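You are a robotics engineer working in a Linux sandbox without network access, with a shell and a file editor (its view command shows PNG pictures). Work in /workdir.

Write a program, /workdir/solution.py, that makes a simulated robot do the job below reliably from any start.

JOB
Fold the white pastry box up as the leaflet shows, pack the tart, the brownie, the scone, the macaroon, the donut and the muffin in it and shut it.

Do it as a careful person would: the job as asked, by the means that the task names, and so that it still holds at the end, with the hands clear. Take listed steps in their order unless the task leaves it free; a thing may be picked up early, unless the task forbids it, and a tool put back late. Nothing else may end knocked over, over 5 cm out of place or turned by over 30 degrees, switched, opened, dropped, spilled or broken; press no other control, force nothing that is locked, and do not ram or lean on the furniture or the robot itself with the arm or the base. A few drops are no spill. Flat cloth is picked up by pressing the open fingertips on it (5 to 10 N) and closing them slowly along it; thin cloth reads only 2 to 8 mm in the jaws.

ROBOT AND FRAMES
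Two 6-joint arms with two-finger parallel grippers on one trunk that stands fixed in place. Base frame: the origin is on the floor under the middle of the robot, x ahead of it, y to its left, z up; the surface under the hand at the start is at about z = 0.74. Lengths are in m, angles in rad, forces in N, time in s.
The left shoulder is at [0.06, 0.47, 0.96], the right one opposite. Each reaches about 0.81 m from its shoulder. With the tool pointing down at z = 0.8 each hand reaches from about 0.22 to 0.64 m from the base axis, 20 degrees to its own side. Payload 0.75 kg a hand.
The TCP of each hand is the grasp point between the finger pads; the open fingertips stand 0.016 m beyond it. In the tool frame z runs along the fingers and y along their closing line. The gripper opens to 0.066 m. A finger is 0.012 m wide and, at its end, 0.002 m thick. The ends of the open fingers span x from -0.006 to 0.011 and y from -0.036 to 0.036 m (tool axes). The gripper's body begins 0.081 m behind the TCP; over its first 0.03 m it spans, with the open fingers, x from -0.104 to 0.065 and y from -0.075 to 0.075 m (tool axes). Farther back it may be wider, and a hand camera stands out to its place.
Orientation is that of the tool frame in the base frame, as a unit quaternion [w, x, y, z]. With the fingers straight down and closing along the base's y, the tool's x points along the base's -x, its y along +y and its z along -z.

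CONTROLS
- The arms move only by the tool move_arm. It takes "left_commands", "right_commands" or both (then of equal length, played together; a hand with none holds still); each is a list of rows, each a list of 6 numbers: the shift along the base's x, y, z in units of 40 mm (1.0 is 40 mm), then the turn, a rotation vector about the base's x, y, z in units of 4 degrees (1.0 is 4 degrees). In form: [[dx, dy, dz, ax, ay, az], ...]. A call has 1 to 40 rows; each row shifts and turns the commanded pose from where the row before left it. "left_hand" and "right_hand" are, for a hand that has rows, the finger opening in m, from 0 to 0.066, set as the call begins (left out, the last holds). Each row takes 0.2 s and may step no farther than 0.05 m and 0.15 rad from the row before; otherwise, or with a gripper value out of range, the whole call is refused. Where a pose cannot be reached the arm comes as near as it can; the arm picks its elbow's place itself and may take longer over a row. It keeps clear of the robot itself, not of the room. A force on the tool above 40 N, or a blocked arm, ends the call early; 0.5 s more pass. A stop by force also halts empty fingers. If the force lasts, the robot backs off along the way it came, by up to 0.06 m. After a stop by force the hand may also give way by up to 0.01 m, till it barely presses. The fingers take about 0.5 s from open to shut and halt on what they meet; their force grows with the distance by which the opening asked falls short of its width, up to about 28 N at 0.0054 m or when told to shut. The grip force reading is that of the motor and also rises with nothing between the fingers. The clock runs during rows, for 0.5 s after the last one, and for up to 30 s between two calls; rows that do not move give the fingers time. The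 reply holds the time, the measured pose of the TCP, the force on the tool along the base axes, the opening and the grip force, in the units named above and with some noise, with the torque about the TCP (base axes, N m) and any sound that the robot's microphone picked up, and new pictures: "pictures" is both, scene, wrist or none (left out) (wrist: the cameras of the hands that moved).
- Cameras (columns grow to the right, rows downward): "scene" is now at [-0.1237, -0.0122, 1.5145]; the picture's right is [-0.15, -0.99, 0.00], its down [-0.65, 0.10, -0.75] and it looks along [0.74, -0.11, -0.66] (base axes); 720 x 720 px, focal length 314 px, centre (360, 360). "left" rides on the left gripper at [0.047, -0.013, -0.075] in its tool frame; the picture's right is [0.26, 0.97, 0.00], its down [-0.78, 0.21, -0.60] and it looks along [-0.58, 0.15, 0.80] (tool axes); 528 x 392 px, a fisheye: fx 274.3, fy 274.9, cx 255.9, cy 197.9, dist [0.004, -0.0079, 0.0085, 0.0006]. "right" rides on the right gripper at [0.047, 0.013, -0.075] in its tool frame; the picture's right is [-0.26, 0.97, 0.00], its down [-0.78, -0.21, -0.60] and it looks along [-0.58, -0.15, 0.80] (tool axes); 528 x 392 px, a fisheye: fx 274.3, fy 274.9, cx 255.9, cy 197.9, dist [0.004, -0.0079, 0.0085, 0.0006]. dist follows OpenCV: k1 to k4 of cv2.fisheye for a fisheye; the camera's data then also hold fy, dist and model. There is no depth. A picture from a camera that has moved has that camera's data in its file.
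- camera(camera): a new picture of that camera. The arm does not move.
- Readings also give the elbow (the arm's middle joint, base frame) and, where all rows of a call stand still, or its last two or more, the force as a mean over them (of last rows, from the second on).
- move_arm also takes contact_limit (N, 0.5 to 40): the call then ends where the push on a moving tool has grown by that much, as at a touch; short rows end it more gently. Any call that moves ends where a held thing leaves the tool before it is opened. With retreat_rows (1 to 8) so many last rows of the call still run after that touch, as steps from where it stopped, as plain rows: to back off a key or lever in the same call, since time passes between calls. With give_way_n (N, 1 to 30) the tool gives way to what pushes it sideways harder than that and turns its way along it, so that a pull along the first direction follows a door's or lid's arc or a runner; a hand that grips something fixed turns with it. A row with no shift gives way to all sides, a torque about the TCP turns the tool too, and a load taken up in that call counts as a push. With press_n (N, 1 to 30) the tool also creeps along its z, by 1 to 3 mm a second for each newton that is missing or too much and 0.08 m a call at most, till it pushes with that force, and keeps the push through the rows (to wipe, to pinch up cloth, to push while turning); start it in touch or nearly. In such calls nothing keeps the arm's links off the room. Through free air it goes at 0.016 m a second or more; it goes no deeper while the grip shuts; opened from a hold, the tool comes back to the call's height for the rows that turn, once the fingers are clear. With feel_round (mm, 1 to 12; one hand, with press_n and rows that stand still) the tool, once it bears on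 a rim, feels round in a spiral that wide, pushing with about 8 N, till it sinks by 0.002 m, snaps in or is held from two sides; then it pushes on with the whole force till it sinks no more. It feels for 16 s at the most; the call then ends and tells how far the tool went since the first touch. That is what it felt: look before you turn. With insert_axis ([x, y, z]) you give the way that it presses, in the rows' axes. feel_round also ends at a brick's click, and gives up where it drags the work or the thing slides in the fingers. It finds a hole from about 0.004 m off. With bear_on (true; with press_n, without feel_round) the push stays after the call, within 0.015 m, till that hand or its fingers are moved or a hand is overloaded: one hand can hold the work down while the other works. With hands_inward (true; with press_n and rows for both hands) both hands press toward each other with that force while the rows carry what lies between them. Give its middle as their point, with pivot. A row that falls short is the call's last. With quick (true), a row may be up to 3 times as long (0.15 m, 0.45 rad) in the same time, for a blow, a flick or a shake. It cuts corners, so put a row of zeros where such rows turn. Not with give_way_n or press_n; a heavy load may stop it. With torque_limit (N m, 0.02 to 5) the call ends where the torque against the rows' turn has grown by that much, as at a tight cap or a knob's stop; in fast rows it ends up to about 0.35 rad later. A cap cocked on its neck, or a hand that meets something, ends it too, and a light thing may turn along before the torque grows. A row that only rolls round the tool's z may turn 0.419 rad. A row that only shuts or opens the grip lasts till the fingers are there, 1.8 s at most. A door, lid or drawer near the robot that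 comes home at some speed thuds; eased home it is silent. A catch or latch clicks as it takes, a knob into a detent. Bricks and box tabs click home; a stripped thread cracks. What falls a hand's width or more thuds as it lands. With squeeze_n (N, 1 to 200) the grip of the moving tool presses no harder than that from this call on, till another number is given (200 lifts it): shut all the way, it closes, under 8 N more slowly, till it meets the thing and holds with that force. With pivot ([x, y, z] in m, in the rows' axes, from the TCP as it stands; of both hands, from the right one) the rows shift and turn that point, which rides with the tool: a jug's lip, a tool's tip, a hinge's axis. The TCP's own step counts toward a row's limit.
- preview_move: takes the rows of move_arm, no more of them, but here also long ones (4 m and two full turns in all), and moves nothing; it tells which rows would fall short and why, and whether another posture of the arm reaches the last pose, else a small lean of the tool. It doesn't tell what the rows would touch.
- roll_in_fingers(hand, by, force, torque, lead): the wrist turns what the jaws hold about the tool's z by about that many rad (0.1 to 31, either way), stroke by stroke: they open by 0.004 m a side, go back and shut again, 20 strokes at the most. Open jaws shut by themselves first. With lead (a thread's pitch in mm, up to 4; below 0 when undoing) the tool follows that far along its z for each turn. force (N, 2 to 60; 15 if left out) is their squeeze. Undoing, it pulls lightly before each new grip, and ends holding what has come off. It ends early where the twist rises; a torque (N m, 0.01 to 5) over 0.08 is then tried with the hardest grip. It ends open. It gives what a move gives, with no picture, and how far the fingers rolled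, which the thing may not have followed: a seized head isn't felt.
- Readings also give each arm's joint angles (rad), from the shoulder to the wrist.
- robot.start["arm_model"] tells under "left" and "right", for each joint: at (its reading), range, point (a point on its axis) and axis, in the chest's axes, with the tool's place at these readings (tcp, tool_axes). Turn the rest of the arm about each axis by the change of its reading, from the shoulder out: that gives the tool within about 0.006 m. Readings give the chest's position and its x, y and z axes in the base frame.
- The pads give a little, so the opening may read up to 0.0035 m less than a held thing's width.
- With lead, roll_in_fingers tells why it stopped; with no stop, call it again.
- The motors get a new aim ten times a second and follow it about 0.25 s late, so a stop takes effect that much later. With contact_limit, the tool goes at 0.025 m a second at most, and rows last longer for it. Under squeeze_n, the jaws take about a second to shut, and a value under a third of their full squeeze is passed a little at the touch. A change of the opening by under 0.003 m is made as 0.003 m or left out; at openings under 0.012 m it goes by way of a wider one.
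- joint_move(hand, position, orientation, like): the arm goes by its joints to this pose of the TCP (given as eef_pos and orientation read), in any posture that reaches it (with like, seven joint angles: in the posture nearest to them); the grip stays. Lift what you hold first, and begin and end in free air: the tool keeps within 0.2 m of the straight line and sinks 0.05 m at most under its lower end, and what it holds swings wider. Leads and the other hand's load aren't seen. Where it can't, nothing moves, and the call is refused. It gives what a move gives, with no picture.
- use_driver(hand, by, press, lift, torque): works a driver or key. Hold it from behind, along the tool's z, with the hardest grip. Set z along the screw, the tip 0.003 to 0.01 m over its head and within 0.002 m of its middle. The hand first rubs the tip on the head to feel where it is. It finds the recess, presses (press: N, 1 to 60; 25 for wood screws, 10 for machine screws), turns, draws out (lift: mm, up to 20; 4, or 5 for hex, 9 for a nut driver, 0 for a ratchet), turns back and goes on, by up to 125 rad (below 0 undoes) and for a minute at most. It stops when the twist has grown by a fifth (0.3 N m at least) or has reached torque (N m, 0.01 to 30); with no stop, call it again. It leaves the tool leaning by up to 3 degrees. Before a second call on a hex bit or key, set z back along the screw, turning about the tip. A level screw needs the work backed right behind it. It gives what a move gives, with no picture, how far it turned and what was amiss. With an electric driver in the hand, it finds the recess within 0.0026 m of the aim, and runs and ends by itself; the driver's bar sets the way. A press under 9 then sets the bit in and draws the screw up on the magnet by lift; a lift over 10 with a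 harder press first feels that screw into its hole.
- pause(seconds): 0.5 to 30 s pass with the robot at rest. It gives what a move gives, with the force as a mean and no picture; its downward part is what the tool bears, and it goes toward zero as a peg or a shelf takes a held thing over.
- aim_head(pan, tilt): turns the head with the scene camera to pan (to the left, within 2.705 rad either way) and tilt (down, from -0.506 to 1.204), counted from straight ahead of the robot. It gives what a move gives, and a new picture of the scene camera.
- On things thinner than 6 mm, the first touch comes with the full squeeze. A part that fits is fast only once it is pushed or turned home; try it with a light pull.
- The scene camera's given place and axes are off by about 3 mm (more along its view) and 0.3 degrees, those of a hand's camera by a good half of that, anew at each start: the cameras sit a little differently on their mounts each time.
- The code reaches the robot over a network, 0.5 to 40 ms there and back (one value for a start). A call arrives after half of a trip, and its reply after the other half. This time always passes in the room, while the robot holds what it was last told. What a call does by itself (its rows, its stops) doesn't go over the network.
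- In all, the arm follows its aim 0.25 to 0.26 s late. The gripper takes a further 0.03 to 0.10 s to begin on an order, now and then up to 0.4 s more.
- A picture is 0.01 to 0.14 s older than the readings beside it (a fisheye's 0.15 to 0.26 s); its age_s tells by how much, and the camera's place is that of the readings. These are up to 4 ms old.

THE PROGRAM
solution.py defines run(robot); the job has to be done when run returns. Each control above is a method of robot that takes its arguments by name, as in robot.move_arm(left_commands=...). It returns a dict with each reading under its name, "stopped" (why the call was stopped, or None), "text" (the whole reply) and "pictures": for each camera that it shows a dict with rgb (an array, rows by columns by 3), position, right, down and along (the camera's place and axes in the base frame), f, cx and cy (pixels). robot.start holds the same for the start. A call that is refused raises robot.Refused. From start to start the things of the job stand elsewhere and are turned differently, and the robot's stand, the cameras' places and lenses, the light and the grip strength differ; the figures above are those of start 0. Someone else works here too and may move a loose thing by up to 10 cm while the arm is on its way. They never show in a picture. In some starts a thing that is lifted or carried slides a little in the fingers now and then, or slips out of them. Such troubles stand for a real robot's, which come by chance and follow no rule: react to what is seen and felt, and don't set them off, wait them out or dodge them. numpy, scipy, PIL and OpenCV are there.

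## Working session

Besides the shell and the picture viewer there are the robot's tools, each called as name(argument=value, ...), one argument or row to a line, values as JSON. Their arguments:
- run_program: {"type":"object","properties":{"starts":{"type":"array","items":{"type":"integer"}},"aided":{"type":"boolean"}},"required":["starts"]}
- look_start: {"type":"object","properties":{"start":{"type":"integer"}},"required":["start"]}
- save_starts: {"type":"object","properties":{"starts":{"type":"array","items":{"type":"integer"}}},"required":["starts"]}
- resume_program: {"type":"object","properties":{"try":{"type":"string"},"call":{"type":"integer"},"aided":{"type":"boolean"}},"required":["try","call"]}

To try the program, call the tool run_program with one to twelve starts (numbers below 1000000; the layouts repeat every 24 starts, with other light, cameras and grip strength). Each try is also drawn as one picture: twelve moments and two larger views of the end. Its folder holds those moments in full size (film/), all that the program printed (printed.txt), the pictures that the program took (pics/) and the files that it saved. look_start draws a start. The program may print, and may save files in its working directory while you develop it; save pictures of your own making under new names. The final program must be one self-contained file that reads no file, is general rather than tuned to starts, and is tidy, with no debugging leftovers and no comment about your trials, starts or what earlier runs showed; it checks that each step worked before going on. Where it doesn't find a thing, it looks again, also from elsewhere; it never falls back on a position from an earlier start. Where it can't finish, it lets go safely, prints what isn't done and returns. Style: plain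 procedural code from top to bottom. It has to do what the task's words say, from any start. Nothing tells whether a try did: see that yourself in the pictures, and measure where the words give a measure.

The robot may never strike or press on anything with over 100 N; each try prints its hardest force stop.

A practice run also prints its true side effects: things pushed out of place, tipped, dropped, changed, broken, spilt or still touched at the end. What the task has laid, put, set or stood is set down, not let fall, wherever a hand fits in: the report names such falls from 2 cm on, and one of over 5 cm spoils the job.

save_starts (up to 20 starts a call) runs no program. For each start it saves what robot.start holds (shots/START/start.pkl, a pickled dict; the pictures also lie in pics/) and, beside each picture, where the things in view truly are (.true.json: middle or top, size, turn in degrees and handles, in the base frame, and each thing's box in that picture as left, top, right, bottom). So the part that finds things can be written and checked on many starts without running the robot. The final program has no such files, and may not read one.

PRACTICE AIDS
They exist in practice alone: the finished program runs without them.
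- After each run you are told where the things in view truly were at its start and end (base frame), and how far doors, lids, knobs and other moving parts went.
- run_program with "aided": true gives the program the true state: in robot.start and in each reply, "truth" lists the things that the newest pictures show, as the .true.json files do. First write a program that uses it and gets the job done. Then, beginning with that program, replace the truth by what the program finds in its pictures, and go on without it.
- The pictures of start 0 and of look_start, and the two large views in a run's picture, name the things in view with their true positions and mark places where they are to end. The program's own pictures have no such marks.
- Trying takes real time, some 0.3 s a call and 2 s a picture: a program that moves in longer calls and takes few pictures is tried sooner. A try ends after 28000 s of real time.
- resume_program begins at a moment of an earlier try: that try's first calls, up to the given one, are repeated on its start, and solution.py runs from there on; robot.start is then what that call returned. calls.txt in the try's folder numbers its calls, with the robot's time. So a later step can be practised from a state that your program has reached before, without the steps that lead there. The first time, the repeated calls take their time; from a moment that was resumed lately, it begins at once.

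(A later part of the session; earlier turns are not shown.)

```bash
cd /workdir; cat dev/x6_fold.py
```

```text
# ---------------------------------------------------------------- working at a crease
# A spot is a place on a crease with a way to stand over it: the jaws close across the crease, `finger`
# is the outer one, and the tool leans along the crease. Depths run inward from the crease, heights up
# from the table; a tilt leans the hand's body inward.

WIDTH = {'side': WALL, 'wing': 0.043, 'flap': 0.044, 'front': WALL, 'top': 0.054}


def crease_spot(name, offset, finger, lean):
    _, crease, reach, _ = PANELS[name]
    inward = -box_way(*reach)
    along = np.cross(inward, UP)
    tool = turn(inward, lean) @ tool_axes(np.arctan2(along[1], along[0]) + (np.pi if finger > 0 else 0))
    return {'name': name, 'at': box_point(*crease) + offset * along, 'inward': inward, 'along': along, 'tool': tool,
            'finger': finger, 'width': WIDTH[name.rstrip('+-')]}


def inner_tip(spot, opening):
    """The inner fingertip in the tool frame; the outer one for an opening below zero."""
    return lowest_corner(spot['tool'], -spot['finger'] * opening / 2)


def inner_pose(spot, depth, height, tilt, opening):
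    tool = turn(-spot['along'], tilt) @ spot['tool']
    return tip_pose(spot['at'] + depth * spot['inward'] + height * UP, tool, inner_tip(spot, opening))


def outer_pose(spot, depth, height, tilt, opening):
    return inner_pose(spot, depth, height, tilt, -opening)


def tip_heights(hand, spot):
    """Heights of the inner and the outer fingertip over the table."""
    return np.array([tip_now(hand, inner_tip(spot, s * jaws(hand)[0]))[2] - TABLE for s in (1, -1)])


def tip_depth(hand, spot):
    return (tip_now(hand, inner_tip(spot, jaws(hand)[0])) - spot['at']) @ spot['inward']


def pin(hand, spot, depth, height, tilt, opening, force, share=1.0, **options):
    """Press with the inner fingertip, which bears `share` of the force; the outer one bears the rest."""
    point = inner_tip(spot, (2 * share - 1) * opening)
    options = dict({'step': 0.004, 'degrees': 4.0}, **options)
    return move({hand: [inner_pose(spot, depth, height, tilt, opening)]}, push={hand: pressing(force, point)}, **options)


def land(hand, spot, depth):
    """Set the outer fingertip on the table with the inner one just over the card, `depth` inside the crease."""
    aim = depth
    for _ in range(3):
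        move({hand: [inner_pose(spot, aim, 0.012, -4.5, OPEN)]}, step=0.004)
        pin(hand, spot, aim, 0.0045, -4.5, OPEN, 10, share=0, wait=1)
        error = tip_depth(hand, spot) - depth
        print('   land',rep(hand,spot,''))
        if abs(error) < 0.0013:
            break
        aim -= 0.8 * error
    return aim


def feel_level(hand, spot, depth):
    """Heights at which the inner fingertip meets the card and the outer one the table."""
    outer = tip_heights(hand, spot)[1]
    pin(hand, spot, depth, CARD, 0.5, OPEN, 10, degrees=2, wait=1)
    return np.array([tip_heights(hand, spot)[0], outer])


def pinch_up(hand, spot, depth, touch, gap, tilts):
    """Pin the floor with the inner fingertip, catch the wall's edge with the outer one and tilt the hand.
    Returns the angle at which the wall was last felt between the fingers."""
    tilt = -np.degrees((touch[0] - touch[1] - gap) / OPEN) - 0.2
    for _ in range(3):
        pin(hand, spot, depth, touch[0], tilt, OPEN, 20, share=0.7 if gap else 0.5, degrees=1, wait=1)
        error = np.diff(tip_heights(hand, spot) - touch)[0] - gap
        if abs(error) < 0.0003 + gap:
            break
        tilt -= 1.3 * np.degrees(error / OPEN)
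    print('   pinned',rep(hand,spot,''))
    shift_aim(hand, np.outer([1, 1, 1, 1, 0, 0], 0.001 * spot['inward']), squeeze_n=7, **{hand + '_hand': 0.03 if gap else spot['width']})
    print('   closed',rep(hand,spot,''))
    depth, reached = tip_depth(hand, spot), 0.0
    for tilt in tilts:
        pin(hand, spot, depth + 0.002, touch[0], tilt, jaws(hand)[0], 18, degrees=5)
        opening, force = jaws(hand)
        print('   tilt',tilt,rep(hand,spot,''))
        if force < 2.5 or opening < spot['width'] - 0.002:
            break
        reached = np.degrees(np.arcsin(min((tip_heights(hand, spot)[1] - touch[1] + 2 * gap) / spot['width'], 1)))
    move({hand: [inner_pose(spot, depth, 0.008, tilt, jaws(hand)[0])]}, touching=(hand,), step=0.004, wait=1)
    move({hand: [inner_pose(spot, 0.006, 0.016, 0, OPEN)]}, grip={hand: OPEN}, squeeze_n=200, look=True)
    return reached


def spring_back(degrees):
    """The angle a crease keeps after it was bent this far."""
    return max(0.0, 0.55 * (degrees - 12))


def plan_pinch(hand, name, tilts):
    def poses(*option):
        return [inner_pose(crease_spot(name, *option), 0.008, 0.0, tilt, OPEN) for tilt in (-4, *tilts)]

    return best_of(hand, product(np.arange(-0.08, 0.081, 0.02), (1, -1), (0, 6, -6, 12, -12)), poses,
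                   lambda offset, finger, lean: (offset / 0.2) ** 2 + (lean / 12) ** 2)


def start_side(hand, name, tilts=(12, 22, 28), enough=30):
    """Pinch a side wall off the table till a fingertip fits under its edge."""
    option, trouble = plan_pinch(hand, name, tilts)
    print(name,option,trouble)
    depth, most, touch = OPEN - WIDTH[name.rstrip('+-')] - 0.0035, 0.0, None
    travel(hand, inner_pose(crease_spot(name, *option), depth, 0.018, -4.5, OPEN), grip={hand: OPEN}, squeeze_n=200, look=True)
    for attempt in range(6):
        look_close(hand)
        spot = crease_spot(name, *option)
        if most < 17:
            aim = land(hand, spot, depth - 0.001 * (attempt % 3))
            touch = feel_level(hand, spot, aim)
            print('touch',touch*1000,rep(hand,spot,''))
            most = max(most, pinch_up(hand, spot, aim, touch, 0.0, (8, 14)))
        else:
            most = max(most, pinch_up(hand, spot, aim, touch, 0.001, tilts))
        creases = ('top', 'inner') if name == 'top' else (name,)
        for crease in creases:
            state['x'][CREASE[crease]] = np.radians(spring_back(most / len(creases)))
        print('  most',most,ang(name))
        if most > enough:
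            break
    look_close(hand)
    return most


def sweep_pose(spot, angle, bite, tilt, opening):
    """The outer finger carries a flap at this angle, with the flap's edge `bite` above the fingertip."""
    angle, lean = np.radians(angle), np.radians(min(-tilt, 90 - angle))
    depth = -spot['width'] * np.cos(angle) + bite * np.sin(lean)
    return outer_pose(spot, depth, max(spot['width'] * np.sin(angle) - bite * np.cos(lean) + CARD, 0.002), tilt, opening)


SWEEP_OPENING = 0.03


def plan_sweep(hand, name, offsets, tilts):
    def poses(offset, finger, lean, tilt):
        spot = crease_spot(name, offset, finger, lean)
        return [sweep_pose(spot, angle, 0.012, tilt, SWEEP_OPENING) for angle in (0, 90, 150)]

    option, trouble = best_of(hand, product(offsets, (1, -1), range(-40, 41, 10), tilts), poses,
                              lambda offset, finger, lean, tilt: ((offset - offsets[0]) / 0.15) ** 2 + (lean / 55) ** 2
                              + ((tilt - tilts[0]) / 25) ** 2, SWEEP_OPENING)
    print('sweep',name,option,trouble)
    return option[:3], option[3], poses(*option)


def press_flat(hand, spot, tilt, force=25, patience=10):
    """Bear on a flap that has been swept over till it lies nearly flat."""
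    finger = inner_tip(spot, -SWEEP_OPENING)
    for _ in range(patience):
        height = tip_heights(hand, spot)[1]
        if height < 0.009:
            return True
        angle = 180 - np.degrees(np.arcsin(np.clip((height - 0.002) / 0.042, 0, 1)))
        move({hand: [sweep_pose(spot, angle + 3, 0.011, tilt, SWEEP_OPENING)]}, push={hand: pressing(force, finger)}, wait=8)
        print('   flat',rep(hand,spot,''),state['reply'][hand+'_ft_force'])
    return False


def sweep_over(hand, spot, tilt, start):
    """Get the outer finger under a wall's edge, carry the wall over till it stops, and let it spring back."""
    finger, bite = inner_tip(spot, -SWEEP_OPENING), max(0.004, WALL * np.sin(np.radians(start)))
    tcp, tool = sweep_pose(spot, start, bite, tilt, SWEEP_OPENING)
    move({hand: [(tcp - 0.009 * spot['inward'], tool)]}, push={hand: pressing(2, finger)}, step=0.006, wait=1)
    move({hand: [(tcp, tool)]}, push={hand: pressing(5, finger, spot['inward'])}, step=0.003, wait=1)
    print('   under',rep(hand,spot,''))
    poses = [sweep_pose(spot, angle, bite + 0.002, tilt, SWEEP_OPENING) for angle in np.arange(start + 8, 60, 8)]
    move({hand: poses}, push={hand: pressing(4, finger, spot['inward'])}, step=0.012)
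    poses = [sweep_pose(spot, angle, 0.014, tilt, SWEEP_OPENING) for angle in range(70, 161, 10)]
    move({hand: poses}, touching=(hand,), step=0.012)
    press_flat(hand, spot, tilt)
    move({hand: poses[-2::-1] + [raised(poses[0], 0.09)]}, touching=(hand,), step=0.015, look=True)


FRONT_HOLDS = [(x, -0.182) for x in (0, 0.03, -0.03, 0.06, -0.06)]


def fold_side(hand, name):
    option, tilt, poses = plan_sweep(hand, name, (0.0, 0.03, -0.03, 0.06, -0.06), (-18, -12))
    hold_for(hand, poses, SWEEP_OPENING, FRONT_HOLDS)
    angle = np.degrees(state['x'][CREASE[name]])
    spot = crease_spot(name, *option)
    tcp, tool = sweep_pose(spot, angle, 0.0, tilt, SWEEP_OPENING)
    travel(hand, (tcp - 0.01 * spot['inward'] + 0.012 * UP, tool), grip={hand: SWEEP_OPENING}, look=True)
    look_close(hand)
    sweep_over(hand, crease_spot(name, *option), tilt, angle)
    return judge_crease(hand, name, (angle, 45, 79)) == 79


def ear_pose(name, flip, lean, angle, height=0.036, slant=4):
    """The jaws hold an ear, bent by this angle, near its free end; the side wall is held nearly upright."""
    end, inward = box_way(*PANELS[name][2]), -box_way(*PANELS[PANELS[name][0]][2])
    swing = turn(np.cross(inward, UP), slant) @ turn(np.cross(end, inward), angle)
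    tool = tool_axes(np.arctan2(end[1], end[0]) + flip * np.pi, end, lean)
    hinge = box_point(0, 0, CARD) + EAR_Y * end - SIDE_X * inward
    return tip_pose(hinge + swing @ (0.04 * end + height * UP), swing @ tool)


def plan_ear(hand, name):
    return best_of(hand, product((0, 1), range(-20, 21, 5)),
                   lambda flip, lean: [ear_pose(name, flip, lean, angle) for angle in range(-30, 151, 30)],
                   lambda flip, lean: (lean / 30) ** 2, 0.01)


def fold_ear(hand, name):
    option, trouble = plan_ear(hand, name)
    print('ear',name,option,trouble)
    hold_for(hand, [ear_pose(name, *option, angle) for angle in range(-30, 151, 30)], 0.02, FRONT_HOLDS)
    travel(hand, ear_pose(name, *option, -30, 0.07), grip={hand: 0.055}, squeeze_n=200, look=True)
    look_close(hand)
    move({hand: [ear_pose(name, *option, -30)]}, step=0.01)
    set_jaws(hand, 0.0, 200, 4)
    print('  grasp',jaws(hand))
    move({hand: [ear_pose(name, *option, angle) for angle in range(-24, 153, 8)]}, degrees=8.2, touching=(hand,), wait=2, look=True)
    print('  end',jaws(hand),parts(state['reply']))
    move({hand: [ear_pose(name, *option, angle, slant=(angle - 112) / 8) for angle in range(144, 79, -8)]}, degrees=8.2, touching=(hand,))
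    set_jaws(hand, 0.025)
    move({hand: [ear_pose(name, *option, 80, 0.075, 0)]})
    state['x'][CREASE[name]] = np.radians(78)



FLOOR_HOLDS = [(x, y) for y in (0.02, 0.045, 0.07) for x in (0, 0.025, -0.025)]
RAISE_PATH = [(-0.088, 0.012), (-0.078, 0.035), (-0.06, 0.053), (-0.035, 0.064), (-0.012, 0.066)]
ROLL_PATH = [(-0.1, 0.046, -30, 0.02), (-0.08, 0.052, -30, 0.02), (-0.06, 0.072, -30, 0.02), (-0.036, 0.086, -30, 0.02), (-0.02, 0.09, -30, 0.046),
             (0.0, 0.092, -30, 0.046), (0.019, 0.087, -30, 0.046), (0.031, 0.076, -30, 0.046), (0.0375, 0.064, -30, 0.046),
             (0.038, 0.054, -26, 0.045), (0.033, 0.039, -20, 0.038), (0.028, 0.032, -16, 0.032), (0.023, 0.027, -12, 0.026),
             (0.017, 0.023, -8, 0.02), (0.011, 0.021, -5, 0.013), (0.006, 0.02, -3, 0.007)]


def tipped_pose(sign, y, flip, lean, pitch, height=0.028):
    """The jaws hold a side wall while the box is tipped up about its front crease."""
    across, back = box_way(sign, 0), box_way(0, 1)
    slant, tip = turn(np.cross(UP, across), 0), turn(box_way(1, 0), pitch)
    tool = tip @ slant @ tool_axes(box_heading(90 + 180 * flip), -back, lean)
    return tip_pose(box_point(0, -END_Y) + tip @ ((END_Y + y) * back + SIDE_X * across + height * slant @ UP), tool)


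def tip_front(most=45):
    """Crease the front wall: the right hand pins it while the left one tips the box up by a side wall."""
    def poses(*option):
        return [tipped_pose(*option, pitch) for pitch in (0, 15, 30, most)]

    option, trouble = best_of('left', product((-1, 1), (0.05, 0.03), (0, 1), (20, 10)), poses,
                              lambda sign, y, flip, lean: 0.1 * (lean < 20) + 0.1 * (y < 0.05), 0.01)
    print('tip',option,trouble)
    hold_for('left', poses(*option), 0.01, [(x, -0.141) for x in (0, 0.01, -0.01)])
    travel('left', tipped_pose(*option, 0, 0.07), grip={'left': 0.04}, squeeze_n=200, look=True)
    look_close('left')
    move({'left': [tipped_pose(*option, 0)]}, step=0.01)
    set_jaws('left', 0.0, 200, 4)
    print('  grasp',jaws('left'))
    move({'left': [tipped_pose(*option, pitch) for pitch in range(5, most + 1, 5)]}, touching=('left',), step=0.014, wait=1, look=True)
    print(parts(state['reply']),jaws('left')); snapshot('scene')
    move({'left': [tipped_pose(*option, pitch) for pitch in range(most - 5, 19, -5)]}, touching=('left',), step=0.014)
    lift_off('right', 0.07)
    move({'left': [tipped_pose(*option, pitch) for pitch in range(15, -1, -5)]}, touching=('left',), step=0.014)
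    set_jaws('left', 0.03)
    move({'left': [tipped_pose(*option, 0, 0.08)]})
    state['x'][CREASE['front']] = np.radians(spring_back(most))


def plan_front(poses, tilts, opening):
    option, trouble = best_of('right', product((0.0, 0.012, -0.012), (1, -1), range(-30, 31, 10), tilts),
                              lambda offset, finger, lean, tilt: poses(crease_spot('front', offset, finger, lean), tilt),
                              lambda offset, finger, lean, tilt: (offset / 0.12) ** 2 + (lean / 55) ** 2 + ((tilt - tilts[0]) / 25) ** 2,
                              opening)
    print('front',option,trouble)
    return option[:3], option[3]


def raise_front():
    def poses(spot, tilt):
        return [outer_pose(spot, depth, height, tilt, SWEEP_OPENING) for depth, height in RAISE_PATH]

    option, tilt = plan_front(poses, (-25, -32), SWEEP_OPENING)
    spot = crease_spot('front', *option)
    hold_for('right', poses(spot, tilt), SWEEP_OPENING, FLOOR_HOLDS)
    travel('right', outer_pose(spot, -0.115, 0.04, tilt, SWEEP_OPENING), grip={'right': SWEEP_OPENING}, look=True)
    look_close('right')
    spot = crease_spot('front', *option)
    path, finger = poses(spot, tilt), inner_tip(spot, -SWEEP_OPENING)
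    move({'right': [outer_pose(spot, -0.115, 0.012, tilt, SWEEP_OPENING), path[0]]}, step=0.008, touching=('right',))
    for p in path[1:]:
        move({'right': [p]}, push={'right': pressing(2, finger, spot['inward'])}, step=0.01, look=True)
        print(in_box(tip_now('right',finger))*1000,parts(state['reply']))
    move({'right': [outer_pose(spot, -0.03, 0.085, tilt, SWEEP_OPENING), outer_pose(spot, -0.06, 0.11, tilt, SWEEP_OPENING)]}, look=True)
    print(parts(state['reply']))


def hook_pose(spot, angle, tilt, grasp=0.02, slope=None):
    """The jaws hold the inner wall, `grasp` from the top crease, while the front wall stands at `angle`."""
    top = spot['at'] + 0.054 * (np.sin(np.radians(angle)) * UP - np.cos(np.radians(angle)) * spot['inward'])
    outward = turn(-spot['along'], tilt if slope is None else slope) @ UP
    return tip_pose(top + grasp * outward, turn(-spot['along'], tilt) @ spot['tool'])


def hook_front(most=62):
    """Crease the wall's top: the left hand takes the inner wall by its faces and tilts it toward the lid."""
    angle = np.degrees(state['x'][CREASE['front']])
    option, trouble = best_of('left', product((0.0, 0.015, -0.015), (1, -1), range(-20, 21, 10)),
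                              lambda *o: [hook_pose(crease_spot('front', *o), angle - 18, tilt) for tilt in (-15, 10, 35, most)],
                              lambda offset, finger, lean: (offset / 0.1) ** 2 + (lean / 40) ** 2, 0.01)
    print('hook',option,trouble)
    travel('left', hook_pose(crease_spot('front', *option), angle, -15, 0.065, angle - 180), height=0.11, grip={'left': 0.06}, squeeze_n=200, look=True)
    look_close('left')
    spot = crease_spot('front', *option)
    move({'left': [hook_pose(spot, angle, -15, 0.022, angle - 185)]}, step=0.01)
    set_jaws('left', 0.0, 200, 5)
    print('  grasp',jaws('left'))
    for tilt in (10,35,most):
        move({'left': [hook_pose(spot, angle - 18, t) for t in np.linspace(tilt-20,tilt,5)]}, touching=('left',), degrees=6, look=True)
        print(jaws('left'),parts(state['reply']))
    move({'left': [hook_pose(spot, angle, tilt) for tilt in range(most - 7, 9, -7)]}, touching=('left',), degrees=7.1)
    set_jaws('left', 0.035)
    move({'left': [hook_pose(spot, angle, 10, 0.075)]})


def roll_front():
    def poses(spot, tilt):
        return [inner_pose(spot, *step) for step in ROLL_PATH]

    option, tilt = plan_front(poses, (-15,), 0.046)
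    spot = crease_spot('front', *option)
    hold_for('right', poses(spot, tilt), 0.046, FLOOR_HOLDS)
    travel('right', inner_pose(spot, -0.11, 0.085, -30, 0.02), grip={'right': 0.02}, height=0.11, look=True)
    look_close('right')
    spot = crease_spot('front', *option)
    def show(): print(in_box(tip_now('right',inner_tip(spot,-jaws('right')[0])))*1000,in_box(tip_now('right',inner_tip(spot,jaws('right')[0])))[1:]*1000,jaws('right'),parts(state['reply']))
    for pose, step in zip(poses(spot, tilt), ROLL_PATH):
        move({'right': [pose]}, grip={'right': step[3]}, push={'right': pressing(2.5, inner_tip(spot, step[3]), spot['inward'] if step[1] > 0.07 else -UP)}, step=0.008, look=True); show()
    save_state()
    move({'right': [pose]}, grip={'right': 0.0}, touching=('right',), wait=4, look=True); show()
    move({'right': [pose]}, grip={'right': 0.012}, touching=('right',), wait=2, look=True); show()
    move({'right': [pose]}, grip={'right': 0.03}, touching=('right',), wait=2, look=True); show()
```

```bash
cd /workdir; cat dev/x7_lid.py; cat dev/dbg.py; cat dev/e28.py
```

```text
# ---------------------------------------------------------------- the lid

def frame_of(name, **degrees):
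    """A panel's frame, with some creases at other angles than they have now."""
    angles = state['x'][CREASES].copy()
    for crease, angle in degrees.items():
        angles[HINGES.index(crease)] = np.radians(angle)
    return panel_frames(state['x'][BOX], angles)[name]


def grasp_pose(frame, point, way, flip):
    """The jaws hold a panel by its faces; `point` is the TCP and `way` the fingers' direction on the flat blank."""
    rotation, shift = frame
    along, across = rotation @ unit([*way, 0]), flip * rotation[:, 2]
    return rotation @ np.array(point) + shift, np.column_stack([np.cross(across, along), across, along])


def front_grasp(offset, flip, lean, pitch=0, height=0.036):
    way = np.sin(np.radians(lean)), np.cos(np.radians(lean))
    return grasp_pose(frame_of('front', floor=pitch), (offset, -END_Y - height, 0.0023), way, flip)


def pitch_box(pitch):
    option, trouble = best_of('right', product((0.0, -0.03, -0.06), (1, -1), range(-40, 41, 10)),
                              lambda *o: [front_grasp(*o, p) for p in (0, pitch)],
                              lambda offset, flip, lean: (offset / 0.15) ** 2 + (lean / 60) ** 2, 0.01)
    print('pitch',option,trouble)
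    travel('right', front_grasp(*option, 0, 0.085), grip={'right': 0.03}, squeeze_n=200, look=True)
    look_close('right')
    move({'right': [front_grasp(*option)]}, step=0.01)
    set_jaws('right', 0.0, 200, 4)
    print('  grasp',jaws('right'))
    return option


def carry_box(hand, target, pitch):
    """Move the box that a hand has grasped to another pose and pitch."""
    rotation, shift = frame_of('floor')
    tcp, tool = state['arm'][hand]['goal']
    held = (rotation.T @ (tcp - shift), rotation.T @ tool)
    moved = np.r_[BOX, CREASE['floor']]
    start, poses = state['x'][moved].copy(), []
    for share in np.linspace(0.1, 1, 10):
        state['x'][moved] = start + share * (np.r_[target, np.radians(pitch)] - start)
        rotation, shift = frame_of('floor')
        poses.append((rotation @ held[0] + shift, rotation @ held[1]))
    move({hand: poses}, touching=(hand,), wait=1)
    reset([CREASE['floor']], np.radians(pitch), 0.05 if pitch else 0.002)


def wing_grasp(name, flip, angle, back=0.0):
    side = PANELS[name][2][0]
    return grasp_pose(frame_of(name, **{name: angle}), (side * (LID_X + 0.031), 0.342 + back, 0.0), (0, -1), flip)


def spin_wing(name, most=125):
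    option, trouble = best_of('left', [(1,), (-1,)], lambda flip: [wing_grasp(name, flip, angle) for angle in (0, 45, 90, most)],
                              lambda flip: 0.0, 0.01)
    print('wing',name,option,trouble)
    travel('left', wing_grasp(name, *option, 0, 0.06), height=0.2, grip={'left': 0.05}, squeeze_n=200, look=True)
    loosen([CREASE['floor'], CREASE['back']], 0.03)
    look_close('left', 0.01)
    move({'left': [wing_grasp(name, *option, 0)]}, step=0.01)
    set_jaws('left', 0.0, 200, 4)
    print('  grasp',jaws('left'))
    move({'left': [wing_grasp(name, *option, angle) for angle in np.linspace(0, most, 17)[1:]]}, degrees=8.2, touching=('left',), wait=1, look=True)
    print('  end',jaws('left'),parts(state['reply'])); snapshot('scene'); print(parts(state['reply']))
    move({'left': [wing_grasp(name, *option, angle) for angle in np.linspace(most, 70, 8)[1:]]}, degrees=8.2, touching=('left',))
    set_jaws('left', 0.025)
    move({'left': [wing_grasp(name, *option, 70, 0.1)]})
    state['x'][CREASE[name]] = np.radians(68)


def flap_grasp(flip, angle, back=0.0):
    return grasp_pose(frame_of('flap', flap=angle), (0.0, 0.402 + back, 0.0), (0, -1), flip)


def swing_flap(most=135):
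    option, trouble = best_of('left', [(1,), (-1,)], lambda flip: [flap_grasp(flip, angle) for angle in (0, 45, 90, most)],
                              lambda flip: 0.0, 0.01)
    print('flap',option,trouble)
    travel('left', flap_grasp(*option, 0, 0.04), height=0.2, grip={'left': 0.05}, squeeze_n=200, look=True)
    loosen([CREASE['floor'], CREASE['back']], 0.03)
    look_close('left', 0.01)
    move({'left': [flap_grasp(*option, 0)]}, step=0.01)
    set_jaws('left', 0.0, 200, 4)
    print('  grasp',jaws('left'))
    move({'left': [flap_grasp(*option, angle) for angle in np.linspace(0, most, 24)[1:]]}, degrees=8.2, touching=('left',), wait=1, look=True)
    print('  end',jaws('left'),parts(state['reply'])); snapshot('scene'); print(parts(state['reply']))
    move({'left': [flap_grasp(*option, angle) for angle in np.linspace(most, 75, 10)[1:]]}, degrees=8.2, touching=('left',))
    set_jaws('left', 0.025)
    move({'left': [flap_grasp(*option, 75, 0.05)]})
    state['x'][CREASE['flap']] = np.radians(75)


FLATTEN = ((0.051, 5, 0.06), (0.053, 11, 0.054), (0.055, 17, 0.049), (0.057, 22, 0.044), (0.058, 25, 0.038), (0.058, 23, 0.031),
           (0.058, 19, 0.025), (0.057, 15, 0.021))


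def flatten(name):
    """Pin the lid with one fingertip and fold a wing or the flap flat onto it with the other."""
    def poses(*option):
        return [inner_pose(crease_spot(name, *option), depth, 0.0, tilt, opening) for depth, tilt, opening in FLATTEN[::2]]

    option, trouble = best_of('left', product((0.0, 0.02, -0.02), (1, -1), (0, 10, -10, 20, -20)), poses,
                              lambda offset, finger, lean: (offset / 0.1) ** 2 + (lean / 30) ** 2, 0.04)
    print('flatten',name,option,trouble)
    travel('left', inner_pose(crease_spot(name, *option), 0.028, 0.06, 3, OPEN), grip={'left': OPEN}, squeeze_n=200, look=True)
    look_close('left')
    spot = crease_spot(name, *option)
    move({'left': [inner_pose(spot, 0.028, 0.015, 3, OPEN), inner_pose(spot, 0.05, 0.008, 3, OPEN)]}, step=0.01)
    pin('left', spot, 0.05, 0.0, 3, OPEN, 20, wait=1)
    print(rep('left',spot,'pin'))
    for depth, tilt, opening in FLATTEN:
        pin('left', spot, depth, 0.0, tilt, opening, 20, grip={'left': opening}, wait=1)
    pin('left', spot, depth, 0.0, tilt, opening, 20, wait=12, look=True)
    print(rep('left',spot,'held'))
    for depth, tilt, opening in FLATTEN[-3::-3]:
        pin('left', spot, depth - 0.006, 0.0, tilt, opening, 6, grip={'left': opening}, look=True)
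    move({'left': [inner_pose(spot, 0.044, 0.07, 0, OPEN)]}, grip={'left': OPEN}, look=True)
    print(rep('left',spot,''))
    state['x'][CREASE[name]] = np.radians(95)


EAR_PINCH = ((0.034, 0.044), (0.0, 0.046), (-0.014, 0.04), (-0.024, 0.03), (-0.03, 0.018), (-0.034, 0.003))


def ear_pinch_pose(name, finger, lean, beyond, opening, height=0.03):
    side = PANELS[name][0]
    spot = crease_spot(side, (EAR_Y + beyond) * PANELS[name][2][1] * PANELS[side][2][0], finger, lean)
    return outer_pose(spot, -0.001 - min(opening / 8, 0.003), height, 0, opening)


def pinch_ear(hand, name):
    """Press an ear flat against its side wall, so that it stays inside the box's end."""
    option, trouble = best_of(hand, product((1, -1), range(-20, 21, 10)),
                              lambda *o: [ear_pinch_pose(name, *o, *step) for step in EAR_PINCH],
                              lambda finger, lean: (lean / 30) ** 2, 0.04)
    print('pinch',name,option,trouble)
    travel(hand, ear_pinch_pose(name, *option, *EAR_PINCH[0], 0.075), grip={hand: EAR_PINCH[0][1]}, squeeze_n=200, look=True)
    look_close(hand)
    for beyond, opening in EAR_PINCH:
        move({hand: [ear_pinch_pose(name, *option, beyond, opening)]}, grip={hand: opening}, touching=(hand,), step=0.01, look=True)
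        print('  ',beyond,jaws(hand),ang(name),ang(PANELS[name][0]))
    set_jaws(hand, 0.0, 200, 4)
    print('  ',jaws(hand))
    for beyond, opening in EAR_PINCH[-3:0:-1]:
        move({hand: [ear_pinch_pose(name, *option, beyond, opening)]}, grip={hand: opening}, touching=(hand,), step=0.01)
    move({hand: [ear_pinch_pose(name, *option, 0.02, 0.046), ear_pinch_pose(name, *option, 0.02, 0.046, 0.075)]}, look=True)
    print('  ',ang(name),ang(PANELS[name][0]))
    state['x'][CREASE[name]] = np.radians(92)


def push_pose(heading, back, lid, y=0.31, retreat=0.0):
    """The shut fingertips bear on the outside of the lid."""
    rotation, shift = frame_of('lid', floor=0, back=back, lid=lid)
    way = about_z(box_heading(heading))[:, 0]
    tool = tool_axes(box_heading(heading), way, np.interp(back + lid, (45, 110, 180), (65, 50, 25)))
    return tip_pose(rotation @ [0, y, -0.002] + shift - retreat * tool[:, 2], tool)


def raise_back():
    """The right hand tips the box till the left one gets under the lid, which then stands the back wall up."""
    path = [(back, 0) for back in range(25, 91, 5)] + [(90, lid) for lid in range(5, 31, 5)]
    option, trouble = best_of('left', product(range(-90, -29, 15)), lambda heading: [push_pose(heading, *step) for step in path[::3]],
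                              lambda heading: ((heading + 90) / 90) ** 2, 0.0)
    print('raise',option,trouble)
    tcp, tool = push_pose(*option, *path[0])
    travel('left', (tcp + box_way(0, 0.1), tool), height=0.09, grip={'left': 0.0})
    carry_box('right', state['x'][BOX].copy(), 26)
    move({'left': [(tcp, tool)]})
    carry_box('right', state['x'][BOX].copy(), 0)
    snapshot('scene'); print(parts(state['reply']))
    for k in range(0,len(path),4):
        move({'left': [push_pose(*option, *step) for step in path[k:k+4]]}, touching=('left',), wait=1, look=True); print(path[k:k+4][-1],parts(state['reply']))
    snapshot('scene'); print(parts(state['reply']))
    move({'left': [push_pose(*option, *step) for step in path[:0:-1]]}, touching=('left',))
    state['x'][CREASE['back']] = np.radians(40)
    return option


def backstop_pose(end, gap, lean=40):
    """The open fingertips stand outside the front wall (end -1) or the back wall (end 1)."""
    return tip_pose(box_point(0, end * (END_Y + 0.004 + gap), 0.032), tool_axes(box_heading(-90 * end), box_way(0, -end), lean))


TUCK_PATH = ((0.027, 0.125), (0.027, 0.108), (0.058, 0.099), (0.058, 0.077), (0.03, 0.081), (0.03, 0.052))
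TUCK_TILT, TUCK_OPENING = -25, 0.046


def tuck_flap():
    option, _ = plan_front(lambda spot, tilt: [inner_pose(spot, *step, tilt, TUCK_OPENING) for step in TUCK_PATH], (TUCK_TILT,), TUCK_OPENING)
    spot = crease_spot('front', *option)
    lift_off('right', 0.04)
    move({'right': [inner_pose(spot, -0.03, 0.125, TUCK_TILT, TUCK_OPENING)]}, grip={'right': TUCK_OPENING}, look=True)
    state['x'][[CREASE['back'], CREASE['lid']]] = np.radians([90, 73])
    look_close('right')
    spot = crease_spot('front', *option)
    poses = [inner_pose(spot, *step, TUCK_TILT, TUCK_OPENING) for step in TUCK_PATH]
    move({'right': poses[:2]}, step=0.01, touching=('right',)); show('on lid')
    lift_off('left', 0.04)
    move({'left': [raised(backstop_pose(1, 0.02), 0.1), backstop_pose(1, 0.02), backstop_pose(1, 0.0)]}, grip={'left': 0.04}); show('backed'); save_state()
    for pose in poses[2:]:
        move({'right': [pose]}, step=0.005, touching=('right',), look=True); show(str(in_box(tip_now('right',inner_tip(spot,-TUCK_OPENING)))*1000))
    move({'right': [pose]}, push={'right': pressing(12, inner_tip(spot, TUCK_OPENING))}, wait=30, look=True); show('pressed')
    move({'right': [poses[-2], poses[0]]}, step=0.004, touching=('right',), look=True); show('off')
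    move({'left': [backstop_pose(1, 0.04), raised(backstop_pose(1, 0.04), 0.1)]},look=True); show('clear')
import pickle, time
np.set_printoptions(linewidth=200, precision=1, suppress=True)
LOG = []
def parts(r):
    out=[]
    for t in r.get('truth',[]):
        n=t['name'].replace('white pastry box','').strip().replace('left ','-').replace('right ','+').replace(' wall','').replace('lid ','')
        if 'now' in t and abs(t['now'])>0.5: out.append(f"{n}={t['now']:.0f}")
        elif n=='': out.append(f"BOX{t['centre']} {t['yaw']:.0f} t{t['tilt']}")
    return ' | '.join(out)
_take=take_reply
def take_reply(reply):
    _take(reply); state['calls']=state.get('calls',0)+1
    if reply.get('pictures'): LOG.append((state['calls'],state.get('tag',''),reply,state['x'].copy(),state['cov'].copy()))
    extra=[l for l in reply['text'].split('\n') if l and not l.startswith(('left_','right_','chest','head','time','left joints','right joints','stops so far','taken'))]
    if extra: print('  !!',state['calls'],[e[:150] for e in extra])
    return reply
def say(tag,hand,point=TIP):
    a=state['arm'][hand]; p,R=pose_now(hand); g=a['goal']; r=state['reply']
    print(state['calls'],tag,hand[0],'tip',in_box(p+R@point)*1000,'err',(p+R@point-g[0]-g[1]@point)@about_z(state['x'][BOX[2]])*1000,np.degrees(rotvec(R@g[1].T)),'F',np.array(r[hand+'_ft_force']).round(),'w%.1f/%.0f'%(r[hand+'_grip_width']*1000,r[hand+'_finger_force']),parts(r) if r.get('pictures') else '')
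def dump():
    pickle.dump((LOG,state['mount']),open('log.pkl','wb'))
def save_state():
    s={k:v for k,v in state.items() if k not in('robot','reply','views')}
    pickle.dump(s,open('state_%d.pkl'%state['calls'],'wb'))
def view_pose(hand,target,heading,lean,height):
    way=np.array([np.cos(heading),np.sin(heading),0]); tool=tool_axes(heading,way,lean)
    down=np.radians(26+lean)
    cam=np.array([target[0],target[1],TABLE+height])-way*height*np.tan(down)
    return cam-tool@state['mount'][hand][0],tool
def setup(robot):
    start_estimate(); start_arms(robot); state['calls']=0
    V={c:make_view(robot.start,c) for c in robot.start['pictures']}
    state['mount']={h:find_mount(V[h]) for h in HANDS}
    pose,sc=find_blank(V['scene']); reset(BOX,pose,[0.02,0.02,0.05])
    fit_view(V['scene'],(4,3,2,2)); accept(V['scene'])
    fit_view(V['left'],(12,8,5,3,2),rough_aim(V['left'])); accept(V['left'])
    for h in HANDS: fix_aim(h)
    for hand,looks in (('left',((0,0.1,-60,-10,0.26),(0,-0.05,-100,15,0.2),(0,0.05,0,-20,0.2),(0.0,0.2,20,0,0.2))),('right',((0,-0.08,80,15,0.24),(0,-0.1,40,25,0.19),(0,-0.13,110,25,0.17)))):
        for k,(x,y,hd,lean,ht) in enumerate(looks):
            move({hand:[view_pose(hand,box_point(x,y),np.radians(hd),lean,ht)]},look=True)
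            v=make_view(state['reply'],hand)
            f=fit_view(v,(12,8,5,3,2),rough_aim(v) if k==0 else None); accept(v); say('cal %d %.2f'%f,hand)
        print(hand,state['x'][ARM[hand]]*1000,state['x'][BOX]*1000,state['arm'][hand]['trim'].T.ravel()*1000)
CALLS=[]
class Spy:
    def __init__(s,robot): s.r=robot; s.start=robot.start
    def __getattr__(s,name):
        f=getattr(s.r,name)
        def g(**k):
            r=f(**k); CALLS.append((name,k,{a:b for a,b in r.items() if a!='pictures'})); return r
        return g
def dump_calls():
    pickle.dump(CALLS,open('calls.pkl','wb'))
def heights(h):
    p,R=pose_now(h); w=state['reply'][h+'_grip_width']
    return np.array([in_box(p+R@[x,s*w/2,0.016])[2] for s in (1,-1) for x in (-0.001,0.009)])*1000
TRUE_NAMES={'left side':'side-','right side':'side+','left front ear':'front ear-','right front ear':'front ear+','left back ear':'back ear-','right back ear':'back ear+','front wall':'front','wall top':'top','inner wall':'inner','back wall':'back','lid':'lid','left lid wing':'wing-','right lid wing':'wing+','lid flap':'flap'}
def true_box(r):
    T={t['name'].replace('white pastry box','').strip():t for t in r.get('truth',[])}
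    if '' not in T: return None
    b=np.r_[T['']['centre'][:2],np.radians(T['']['yaw'])]
    return b
def follow_truth():
    r=state['reply']; b=true_box(r)
    if b is None: return
    if 'bias' not in state: state['bias']=state['x'][BOX]-b
    state['x'][BOX]=b+state['bias']
    for t in r['truth']:
        n=TRUE_NAMES.get(t['name'].replace('white pastry box','').strip())
        if n: state['x'][CREASE[n]]=np.radians(t['now'])
def load_state(robot,blob):
    import base64
    state.update(pickle.loads(base64.b64decode(blob))); state['robot']=robot; state['reply']=robot.start
    if len(state['x'])<43+len(HINGES):
        state['x']=np.r_[state['x'],0]; state['cov']=np.pad(state['cov'],(0,1)); state['cov'][-1,-1]=0.002**2
def peek(tag=''):
    v=snapshot('scene'); print(state['calls'],tag,parts(state['reply'])); follow_truth(); return v
NAMES={v:k for k,v in TRUE_NAMES.items()}
def ang(name):
    t=[t['now'] for t in state['reply'].get('truth',[]) if t['name'].replace('white pastry box','').strip()==NAMES[name]]
    return t[0] if t else -99
def rep(hand,spot,t):
    h=tip_heights(hand,spot)*1000; w,f=jaws(hand)
    tilt=np.degrees(np.arcsin((h[1]-h[0])/1000/max(w,0.003)).clip(-2,2))
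    return '%s(D%.1f z%.1f/%.1f w%.1f f%.0f%s)'%(t,tip_depth(hand,spot)*1000,h[0],h[1],w*1000,f,' A=%.1f'%ang(spot['name']) if state['reply'].get('pictures') else '')
MIDS={'floor':(0,0),'front':(0,-0.1305),'top':(0,-0.159),'inner':(0,-0.187),'back':(0,0.1305),'lid':(0,0.2575),'flap':(0,0.3805)}
for _s,_t in ((1,'+'),(-1,'-')): MIDS.update({'side'+_t:(_s*0.127,0),'front ear'+_t:(_s*0.127,-0.1315),'back ear'+_t:(_s*0.127,0.131),'wing'+_t:(_s*0.119,0.2575)})
def follow_truth():
    r=state['reply']; b=true_box(r); seen={}
    for t in r.get('truth',[]):
        k=t['name'].replace('white pastry box','').strip(); n='floor' if k=='' else TRUE_NAMES.get(k)
        if n: seen[n]=t['centre']
        if n and n!='floor': state['x'][CREASE[n]]=np.radians(t['now'])
    if b is None: return
    def res(p):
        fr=panel_frames(p,state['x'][CREASES])
        return np.r_[np.concatenate([(fr[n][0]@[*MIDS[n],0]+fr[n][1]-c)[:2] for n,c in seen.items()]),(p[2]-b[2])*0.1]
    b=least_squares(res,b,loss='soft_l1',f_scale=0.001).x
    if 'bias' not in state: state['bias']=state['x'][BOX]-b
    state['x'][BOX]=b+state['bias']
def peek2():
    snapshot('scene'); return state['reply']

def truth_pose(r):
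    b=true_box(r); seen={}; A=state['x'][CREASES].copy()
    for t in r.get('truth',[]):
        k=t['name'].replace('white pastry box','').strip(); n='floor' if k=='' else TRUE_NAMES.get(k)
        if n: seen[n]=t['centre']
        if n and n!='floor': A[HINGES.index(n)]=np.radians(t['now'])
    if b is None: return None,A
    def res(p):
        fr=panel_frames(p,A)
        return np.r_[np.concatenate([(fr[n][0]@[*MIDS[n],0]+fr[n][1]-c)[:2] for n,c in seen.items()]),(p[2]-b[2])*0.1]
    return least_squares(res,b,loss='soft_l1',f_scale=0.001).x,A
def truth_error():
    b,A=truth_pose(state['reply'])
    return None if b is None else (state['x'][BOX]-b)*1000
def see(tag='',moved=0.01):
    v=snapshot('scene'); state['x'][CREASES]=truth_pose(state['reply'])[1]
    loosen(BOX,[moved,moved,4*moved]); f=fit_view(v,(8,5,3,2,2)); accept(v)
    print(state['calls'],tag,parts(state['reply']),'fit %d %.2f'%f,truth_error())
def shift(hand,target):
    target=np.array(target)
    for k in range(3):
        d=np.r_[target[:2]-state['x'][BOX[:2]],0.1*(target[2]-state['x'][BOX[2]])]
        if np.abs(d).max()<0.012: break
        hold(hand,plan_hold(hand,[(0,0),(0,0.03)])[0],10); slide_box(hand,target); lift_off(hand,0.07); see()

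def resync():
    for h in HANDS:
        state['arm'][h]['trim'][:]=0; state['arm'][h]['doubt']=np.tile(np.diag([0.004 ** 2, 0.002 ** 2]), (6, 1, 1)); state['arm'][h]['doubt'][1, 1, 1] = 0.004 ** 2
        forget_aim(h); fix_aim(h)
        g=state['arm'][h]['goal']
        for d in (0.02,0.005,0.02): move({h:[(g[0]+d*UP+[d/2,0,0],g[1])]})

def cheat(bias=(0,0.0065,0.003)):
    snapshot('scene'); b,A=truth_pose(state['reply']); state['x'][CREASES]=A; reset(BOX,b+bias,[0.002,0.002,0.01]); print(state['calls'],'cheat',parts(state['reply']))
def view_pose(hand, place, swing, lean, height):
    away = place - SHOULDER[hand]
    heading = np.arctan2(away[1], away[0]) + np.radians(swing)
    way = about_z(heading)[:, 0]
    tool = tool_axes(heading, way, lean)
    return tip_pose(place + height * (UP - way * np.tan(np.radians(26 + lean))), tool, state['mount'][hand][0])
VIEWS={'left':((0.08,-10,-10,0.26),(-0.05,-45,15,0.2),(0.0,35,-10,0.2),(0.12,20,5,0.2)),'right':((-0.08,20,15,0.24),(-0.1,-20,25,0.19),(-0.12,45,25,0.18))}
def run(robot):
    start_estimate(); start_arms(robot); state['calls']=0
    V={c:make_view(robot.start,c) for c in robot.start['pictures']}
    state['mount']={h:find_mount(V[h]) for h in HANDS}
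    for h in HANDS: fix_aim(h)
    move({h:[rest_pose(h)] for h in HANDS},step=0.04)
    state['tag']='survey0'; snapshot('scene')
    state['tag']='survey'; v=make_view(take_reply(dict(state['reply'],**robot.aim_head(pan=0.1,tilt=0.55))),'scene')
    truth=[t for t in state['reply']['truth'] if 'box' not in t['name'] and 'leaflet' not in t['name']]
    pose,sc=find_blank(v); reset(BOX,pose,[0.02,0.02,0.05])
    print(fit_view(v,(4,3,2,2))); accept(v); print(truth_error())
    state['tag']='cal'
    for hand in HANDS:
        for k,(y,swing,lean,ht) in enumerate(VIEWS[hand]):
            f=lambda part,more:[view_pose(hand,box_point(0,y),swing*part,lean+more,ht)]
            option,trouble=best_of(hand,product((1,0.6,0.2),(0,10,20,30)),f,lambda part,more:1-part+more/40)
            travel(hand,f(*option)[0],height=0.09,look=True)
            v=make_view(state['reply'],hand)
            fit=fit_view(v,(12,8,5,3,2),rough_aim(v) if k==0 else None); accept(v); print(hand,option,'%.2f'%trouble,'%d %.2f'%fit)
        if hand=='left': travel(hand,rest_pose(hand))
    for t in truth:
        p=np.array(t['centre']); hand='right'; away=p-SHOULDER[hand]; hd=np.arctan2(away[1],away[0])
        f=lambda lean:[tip_pose([p[0],p[1],TABLE+z],tool_axes(hd,about_z(hd)[:,0],lean)) for z in (0.005,0.09)]
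        option,trouble=best_of(hand,[(l,) for l in range(0,51,5)],f,lambda l:(l/60)**2)
        print(t['name'],option,'%.2f'%trouble)
        if trouble>1: continue
        tcp,tool=f(*option)[0]
        for d in (0.1,0.05):
            state['tag']='%s %.2f'%(t['name'],d)
            (travel(hand,(tcp-d*tool[:,2],tool),height=0.06,look=True) if d>0.06 else move({hand:[(tcp-d*tool[:,2],tool)]},look=True))
    dump()
    print(' '*3500)
```

```bash
cd /workdir; for f in 21 22 23 24 25 26 27; do echo "== e$f"; cut -c1-260 dev/e$f.py; echo; done; cat ld.py; cat last.sh l2.sh st.sh; cat dev/state.py | cut -c1-200
```

```text
== e21
def run(robot):
    load_state(robot,BLOB)
    for name in ('side+','side-'): state['x'][CREASE[name]]=np.radians(90)
    for name in ('back ear-','front ear-','back ear+','front ear+'): state['x'][CREASE[name]]=np.radians(-41)
    for name in ('back ear-','front ear-','back ear+','front ear+'):
        fold_ear('left',name); look_over()
    save_state()
    lift_off('right',0.07); shift('left',(0.41,0.22,0.0)); save_state()
    tip_front(); see(); save_state()
    raise_front(); see(); save_state()
    lift_off('left',0.07); travel('right',rest_pose('right'),height=0.12)
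    hook_front(); see(); save_state()
    shift('left',(0.41,0.155,0.0)); save_state()
    roll_front(); see(); save_state()
    print(' '*3500)

== e22
def run(robot):
    start_estimate(); start_arms(robot); state['calls']=0
    rng=np.random.default_rng(int(robot.start['left_eef_pos'][0]*1e5)); D=[]
    def log(kind):
        r=state['reply']
        for h in HANDS:
            a=state['arm'][h]; D.append((h,kind,a['q'].copy(),a['aim'],np.r_[r[h+'_ft_force'],r[h+'_torque']]))
    for h in HANDS:
        tcp,tool=rest_pose(h); x,y,z,w=Rotation.from_matrix(tool).as_quat()
        r=take_reply(robot.joint_move(hand=h,position=tcp.tolist(),orientation=[w,x,y,z]))
        a=state['arm'][h]; a['aim']=(tcp,tool); a['goal']=pose_now(h)
    for k in range(10):
        P={}
        for h,s in (('left',1),('right',-1)):
            while True:
                p=np.array([rng.uniform(0.33,0.55),s*rng.uniform(0.13,0.45),rng.uniform(0.83,0.86 if k%2 else 1.0)]); away=p-SHOULDER[h]; hd=np.arctan2(away[1],away[0])
                d=hd+rng.uniform(-1.2,1.2); R=tool_axes(hd+rng.uniform(-1.3,1.3),np.array([np.cos(d),np.sin(d),0]),rng.uniform(0,35 if k%2 else 60))
                if trouble_of(h,[(p,R)])<0.6 and np.hypot(*away[:2])>0.3+0.015*k: break
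            P[h]=(p,R)
        paths={h:route(h,P[h],0.08,0)+[P[h]] for h in HANDS}
        for j in range(4):
            move(paths,step=0.04 if j==0 else 0.01,degrees=8 if j==0 else 5); log(0)
            paths={h:[(P[h][0]+rng.uniform(-1,1,3)*0.012,from_rotvec(rng.normal(size=3)*0.03)@P[h][1])] for h in HANDS}
        if k%2:
            tcp,tool=P['left']; low=tip_pose([tcp[0],tcp[1],0.765],tool); move({'left':[low]})
            for f in (10,22):
                move({'left':[(low[0]-0.015*UP,tool)]},push={'left':pressing(f)},step=0.005,wait=2); log(1)
            move({'left':[P['left']]},touching=HANDS)
    pickle.dump(D,open('id.pkl','wb'))
    print(' '*3500)

== e23
def push_pose(back,lid,y,heading,lean,off=0.002):
    rotation,shift=frame_of('lid',back=back,lid=lid)
    return tip_pose(rotation@[0,y,-off]+shift,tool_axes(box_heading(heading),box_way(0,-1),lean))
def run(robot):
    load_state(robot,BLOB); cheat()
    travel('right',rest_pose('right'),height=0.12)
    raise_back(); cheat(); save_state()
    travel("left",rest_pose("left"),height=0.28); option=pitch_box(0)
    path=[(b,0,85-(b-45)*0.6) for b in range(45,91,5)]+[(90,l,58-l*0.6) for l in range(5,91,5)]
    travel('left',push_pose(30,0,0.40,-90,85,0.02),height=0.27,grip={'left':0.0})
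    move({'left':[push_pose(30,0,0.32,-90,85,0.02)]})
    save_state()
    for i in range(0,len(path),2):
        b,l,lean=path[i]
        move({'left':[push_pose(b,l,0.32,-90,lean)]},touching=('left',),step=0.01,look=True)
        snapshot('scene'); print(b,l,parts(state['reply']))
        if l==55: set_jaws('right',0.02); lift_off('right',0.03); move({'right':[(state['arm']['right']['goal'][0]+[0,-0.1,0.03],state['arm']['right']['goal'][1])]}); save_state()
    move({'left':[push_pose(90,90,0.32,-90,4)]},push={'left':pressing(12)},wait=4,look=True); print(parts(state['reply']))
    lift_off('left',0.1); snapshot('scene'); print(parts(state['reply']))
    print(' '*3500)

== e24
def run(robot):
    load_state(robot,BLOB); cheat()
    option=pitch_box(0)
    for name in ('back ear-','back ear+'): pinch_ear('left',name)
    cheat(); save_state()
    print(' '*3500)

== e25
def show(t=''):
    a=parts(state['reply']); snapshot('scene'); print(state['calls'],t,' | '.join(x for x in sorted(set(a.split(' | '))|set(parts(state['reply']).split(' | '))) if not any(k in x for k in ('ear','inner','top','front'))))
def run(robot):
    load_state(robot,BLOB); flatten('wing+'); cheat(); save_state()
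    option=raise_back(); save_state()
    move({'left':[push_pose(*option,b,0) for b in range(35,91,5)]+[push_pose(*option,90,l) for l in range(5,16,5)]},touching=('left',),look=True); show()
    set_jaws('right',0.02); g=state['arm']['right']['goal']
    tool=tool_axes(box_heading(90),box_way(0,1),40)
    move({'right':[(g[0]+[0,0,0.04],g[1]),(g[0]+[0,-0.06,0.04],g[1])]})
    move({'right':[tip_pose(box_point(0,-END_Y-0.03,0.04),tool),tip_pose(box_point(0,-END_Y-0.006,0.03),tool)]},grip={'right':0.04},look=True); save_state()
    for l in (30,40,50,60,70,75,80,85,90):
        if not move({'left':[push_pose(*option,90,l)]},touching=('left',),step=0.01,look=True): break
        show(l)
    move({'left':[push_pose(*option,90,90)]},push={'left':pressing(12)},wait=4,look=True); show('press')
    lift_off('left',0.12); show('off')
    print(' '*3500)

== e26
def show(t=''):
    snapshot('scene'); print(state['calls'],t,ang('back'),ang('lid'))
def run(robot):
    load_state(robot,BLOB); option=(-90,)
    move({'left':[push_pose(*option,90,l) for l in range(20,61,5)]},touching=('left',))
    for hold in (0,10,30,90):
        move({'left':[push_pose(*option,90,l) for l in range(60,92,5)]},touching=('left',),step=0.01)
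        move({'left':[push_pose(*option,90,92)]},push={'left':pressing(10)},wait=1)
        for k in range(0,hold,30): take_reply(robot.pause(seconds=min(hold,30)))
        show('held %d'%hold)
        move({'left':[push_pose(*option,90,l) for l in range(88,50,-2)]},touching=('left',),step=0.01); show('off')
    take_reply(robot.pause(seconds=30)); show('later')
    print(' '*3500)

== e27
def show(t=''):
    a=parts(state['reply']); snapshot('scene'); print(state['calls'],t,' | '.join(x for x in sorted(set(a.split(' | '))|set(parts(state['reply']).split(' | '))) if not any(k in x for k in ('ear','inner','top','front','side'))))
def run(robot):
    load_state(robot,BLOB); cheat()
    for name in ('back ear-','back ear+'): pinch_ear('left',name)
    for name in ('wing-','wing+'): flatten(name)
    cheat(); save_state()
    option=raise_back(); save_state()
    move({'left':[push_pose(*option,b,0,0.28) for b in range(35,91,5)]+[push_pose(*option,90,l,0.28) for l in range(5,16,5)]},touching=('left',),look=True); show()
    set_jaws('right',0.02); g=state['arm']['right']['goal']
    move({'right':[(g[0]+[0,0,0.04],g[1]),(g[0]+[0,-0.06,0.04],g[1])]})
    move({'right':[backstop_pose(-1,0.02),backstop_pose(-1,0.0)]},grip={'right':0.04},look=True)
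    move({'left':[push_pose(*option,90,l,0.27) for l in range(23,74,5)]},touching=('left',),step=0.01,look=True); show('73'); save_state()
    tuck_flap()
    take_reply(robot.pause(seconds=20)); show('later')
    print(' '*3500)

import pickle,numpy as np,cv2,json,sys,glob
for f in sorted(glob.glob('/workdir/dev/p[0-9]_*.py')): exec(open(f).read())
np.set_printoptions(linewidth=200, precision=1, suppress=True)
def log(run):
    L,m=pickle.load(open(f'/workdir/runs/{run}/log.pkl','rb'))[:2]; state['mount']=m; return L
def sheet(ims,cols,name='m'):
    ims=[np.clip(i,0,255).astype(np.uint8) for i in ims]; ims=[np.dstack([i]*3) if i.ndim==2 else i for i in ims]
    ims+= [np.zeros_like(ims[0])]*(-len(ims)%cols)
    cv2.imwrite(f'/workdir/pics/{name}.png',np.vstack([np.hstack(ims[i:i+cols]) for i in range(0,len(ims),cols)])[...,::-1])
#!/bin/bash
# usage: last.sh [first line] [last line] [width]
d=$(ls -d /workdir/runs/* | tail -1); grep -v '^\.\?$' $d/printed.txt | sed -n "${1:-1},${2:-400}p" | sed "s/BOX\[/B[/; s/, 0.741\]/]/" | grep -v "^ *$" | cut -c1-${3:-170}
#!/bin/bash
./last.sh ${1:-1} ${2:-400} 900 | sed -E 's/\| [-+]?(side|front ear|back ear|front|inner|wall top)=[0-9]+ //g' | cut -c1-${3:-200}
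#!/bin/bash
# st.sh run_dir call -> dev/state.py
python - "$1" "$2" <<'P'
import sys,base64,glob
f=glob.glob(f'/workdir/runs/{sys.argv[1]}*/state_{sys.argv[2]}.pkl')[0]
open('/workdir/dev/state.py','w').write('BLOB=%r\n'%base64.b64encode(open(f,'rb').read()).decode())
print(f)
P
BLOB='gASVonQAAAAAAAB9lCiMAXiUjBZudW1weS5fY29yZS5tdWx0aWFycmF5lIwMX3JlY29uc3RydWN0lJOUjAVudW1weZSMB25kYXJyYXmUk5RLAIWUQwFilIeUUpQoSwFLOoWUaAWMBWR0eXBllJOUjAJmOJSJiIeUUpQoSwOMATyUTk5OSv////9K/////0sAdJ
```

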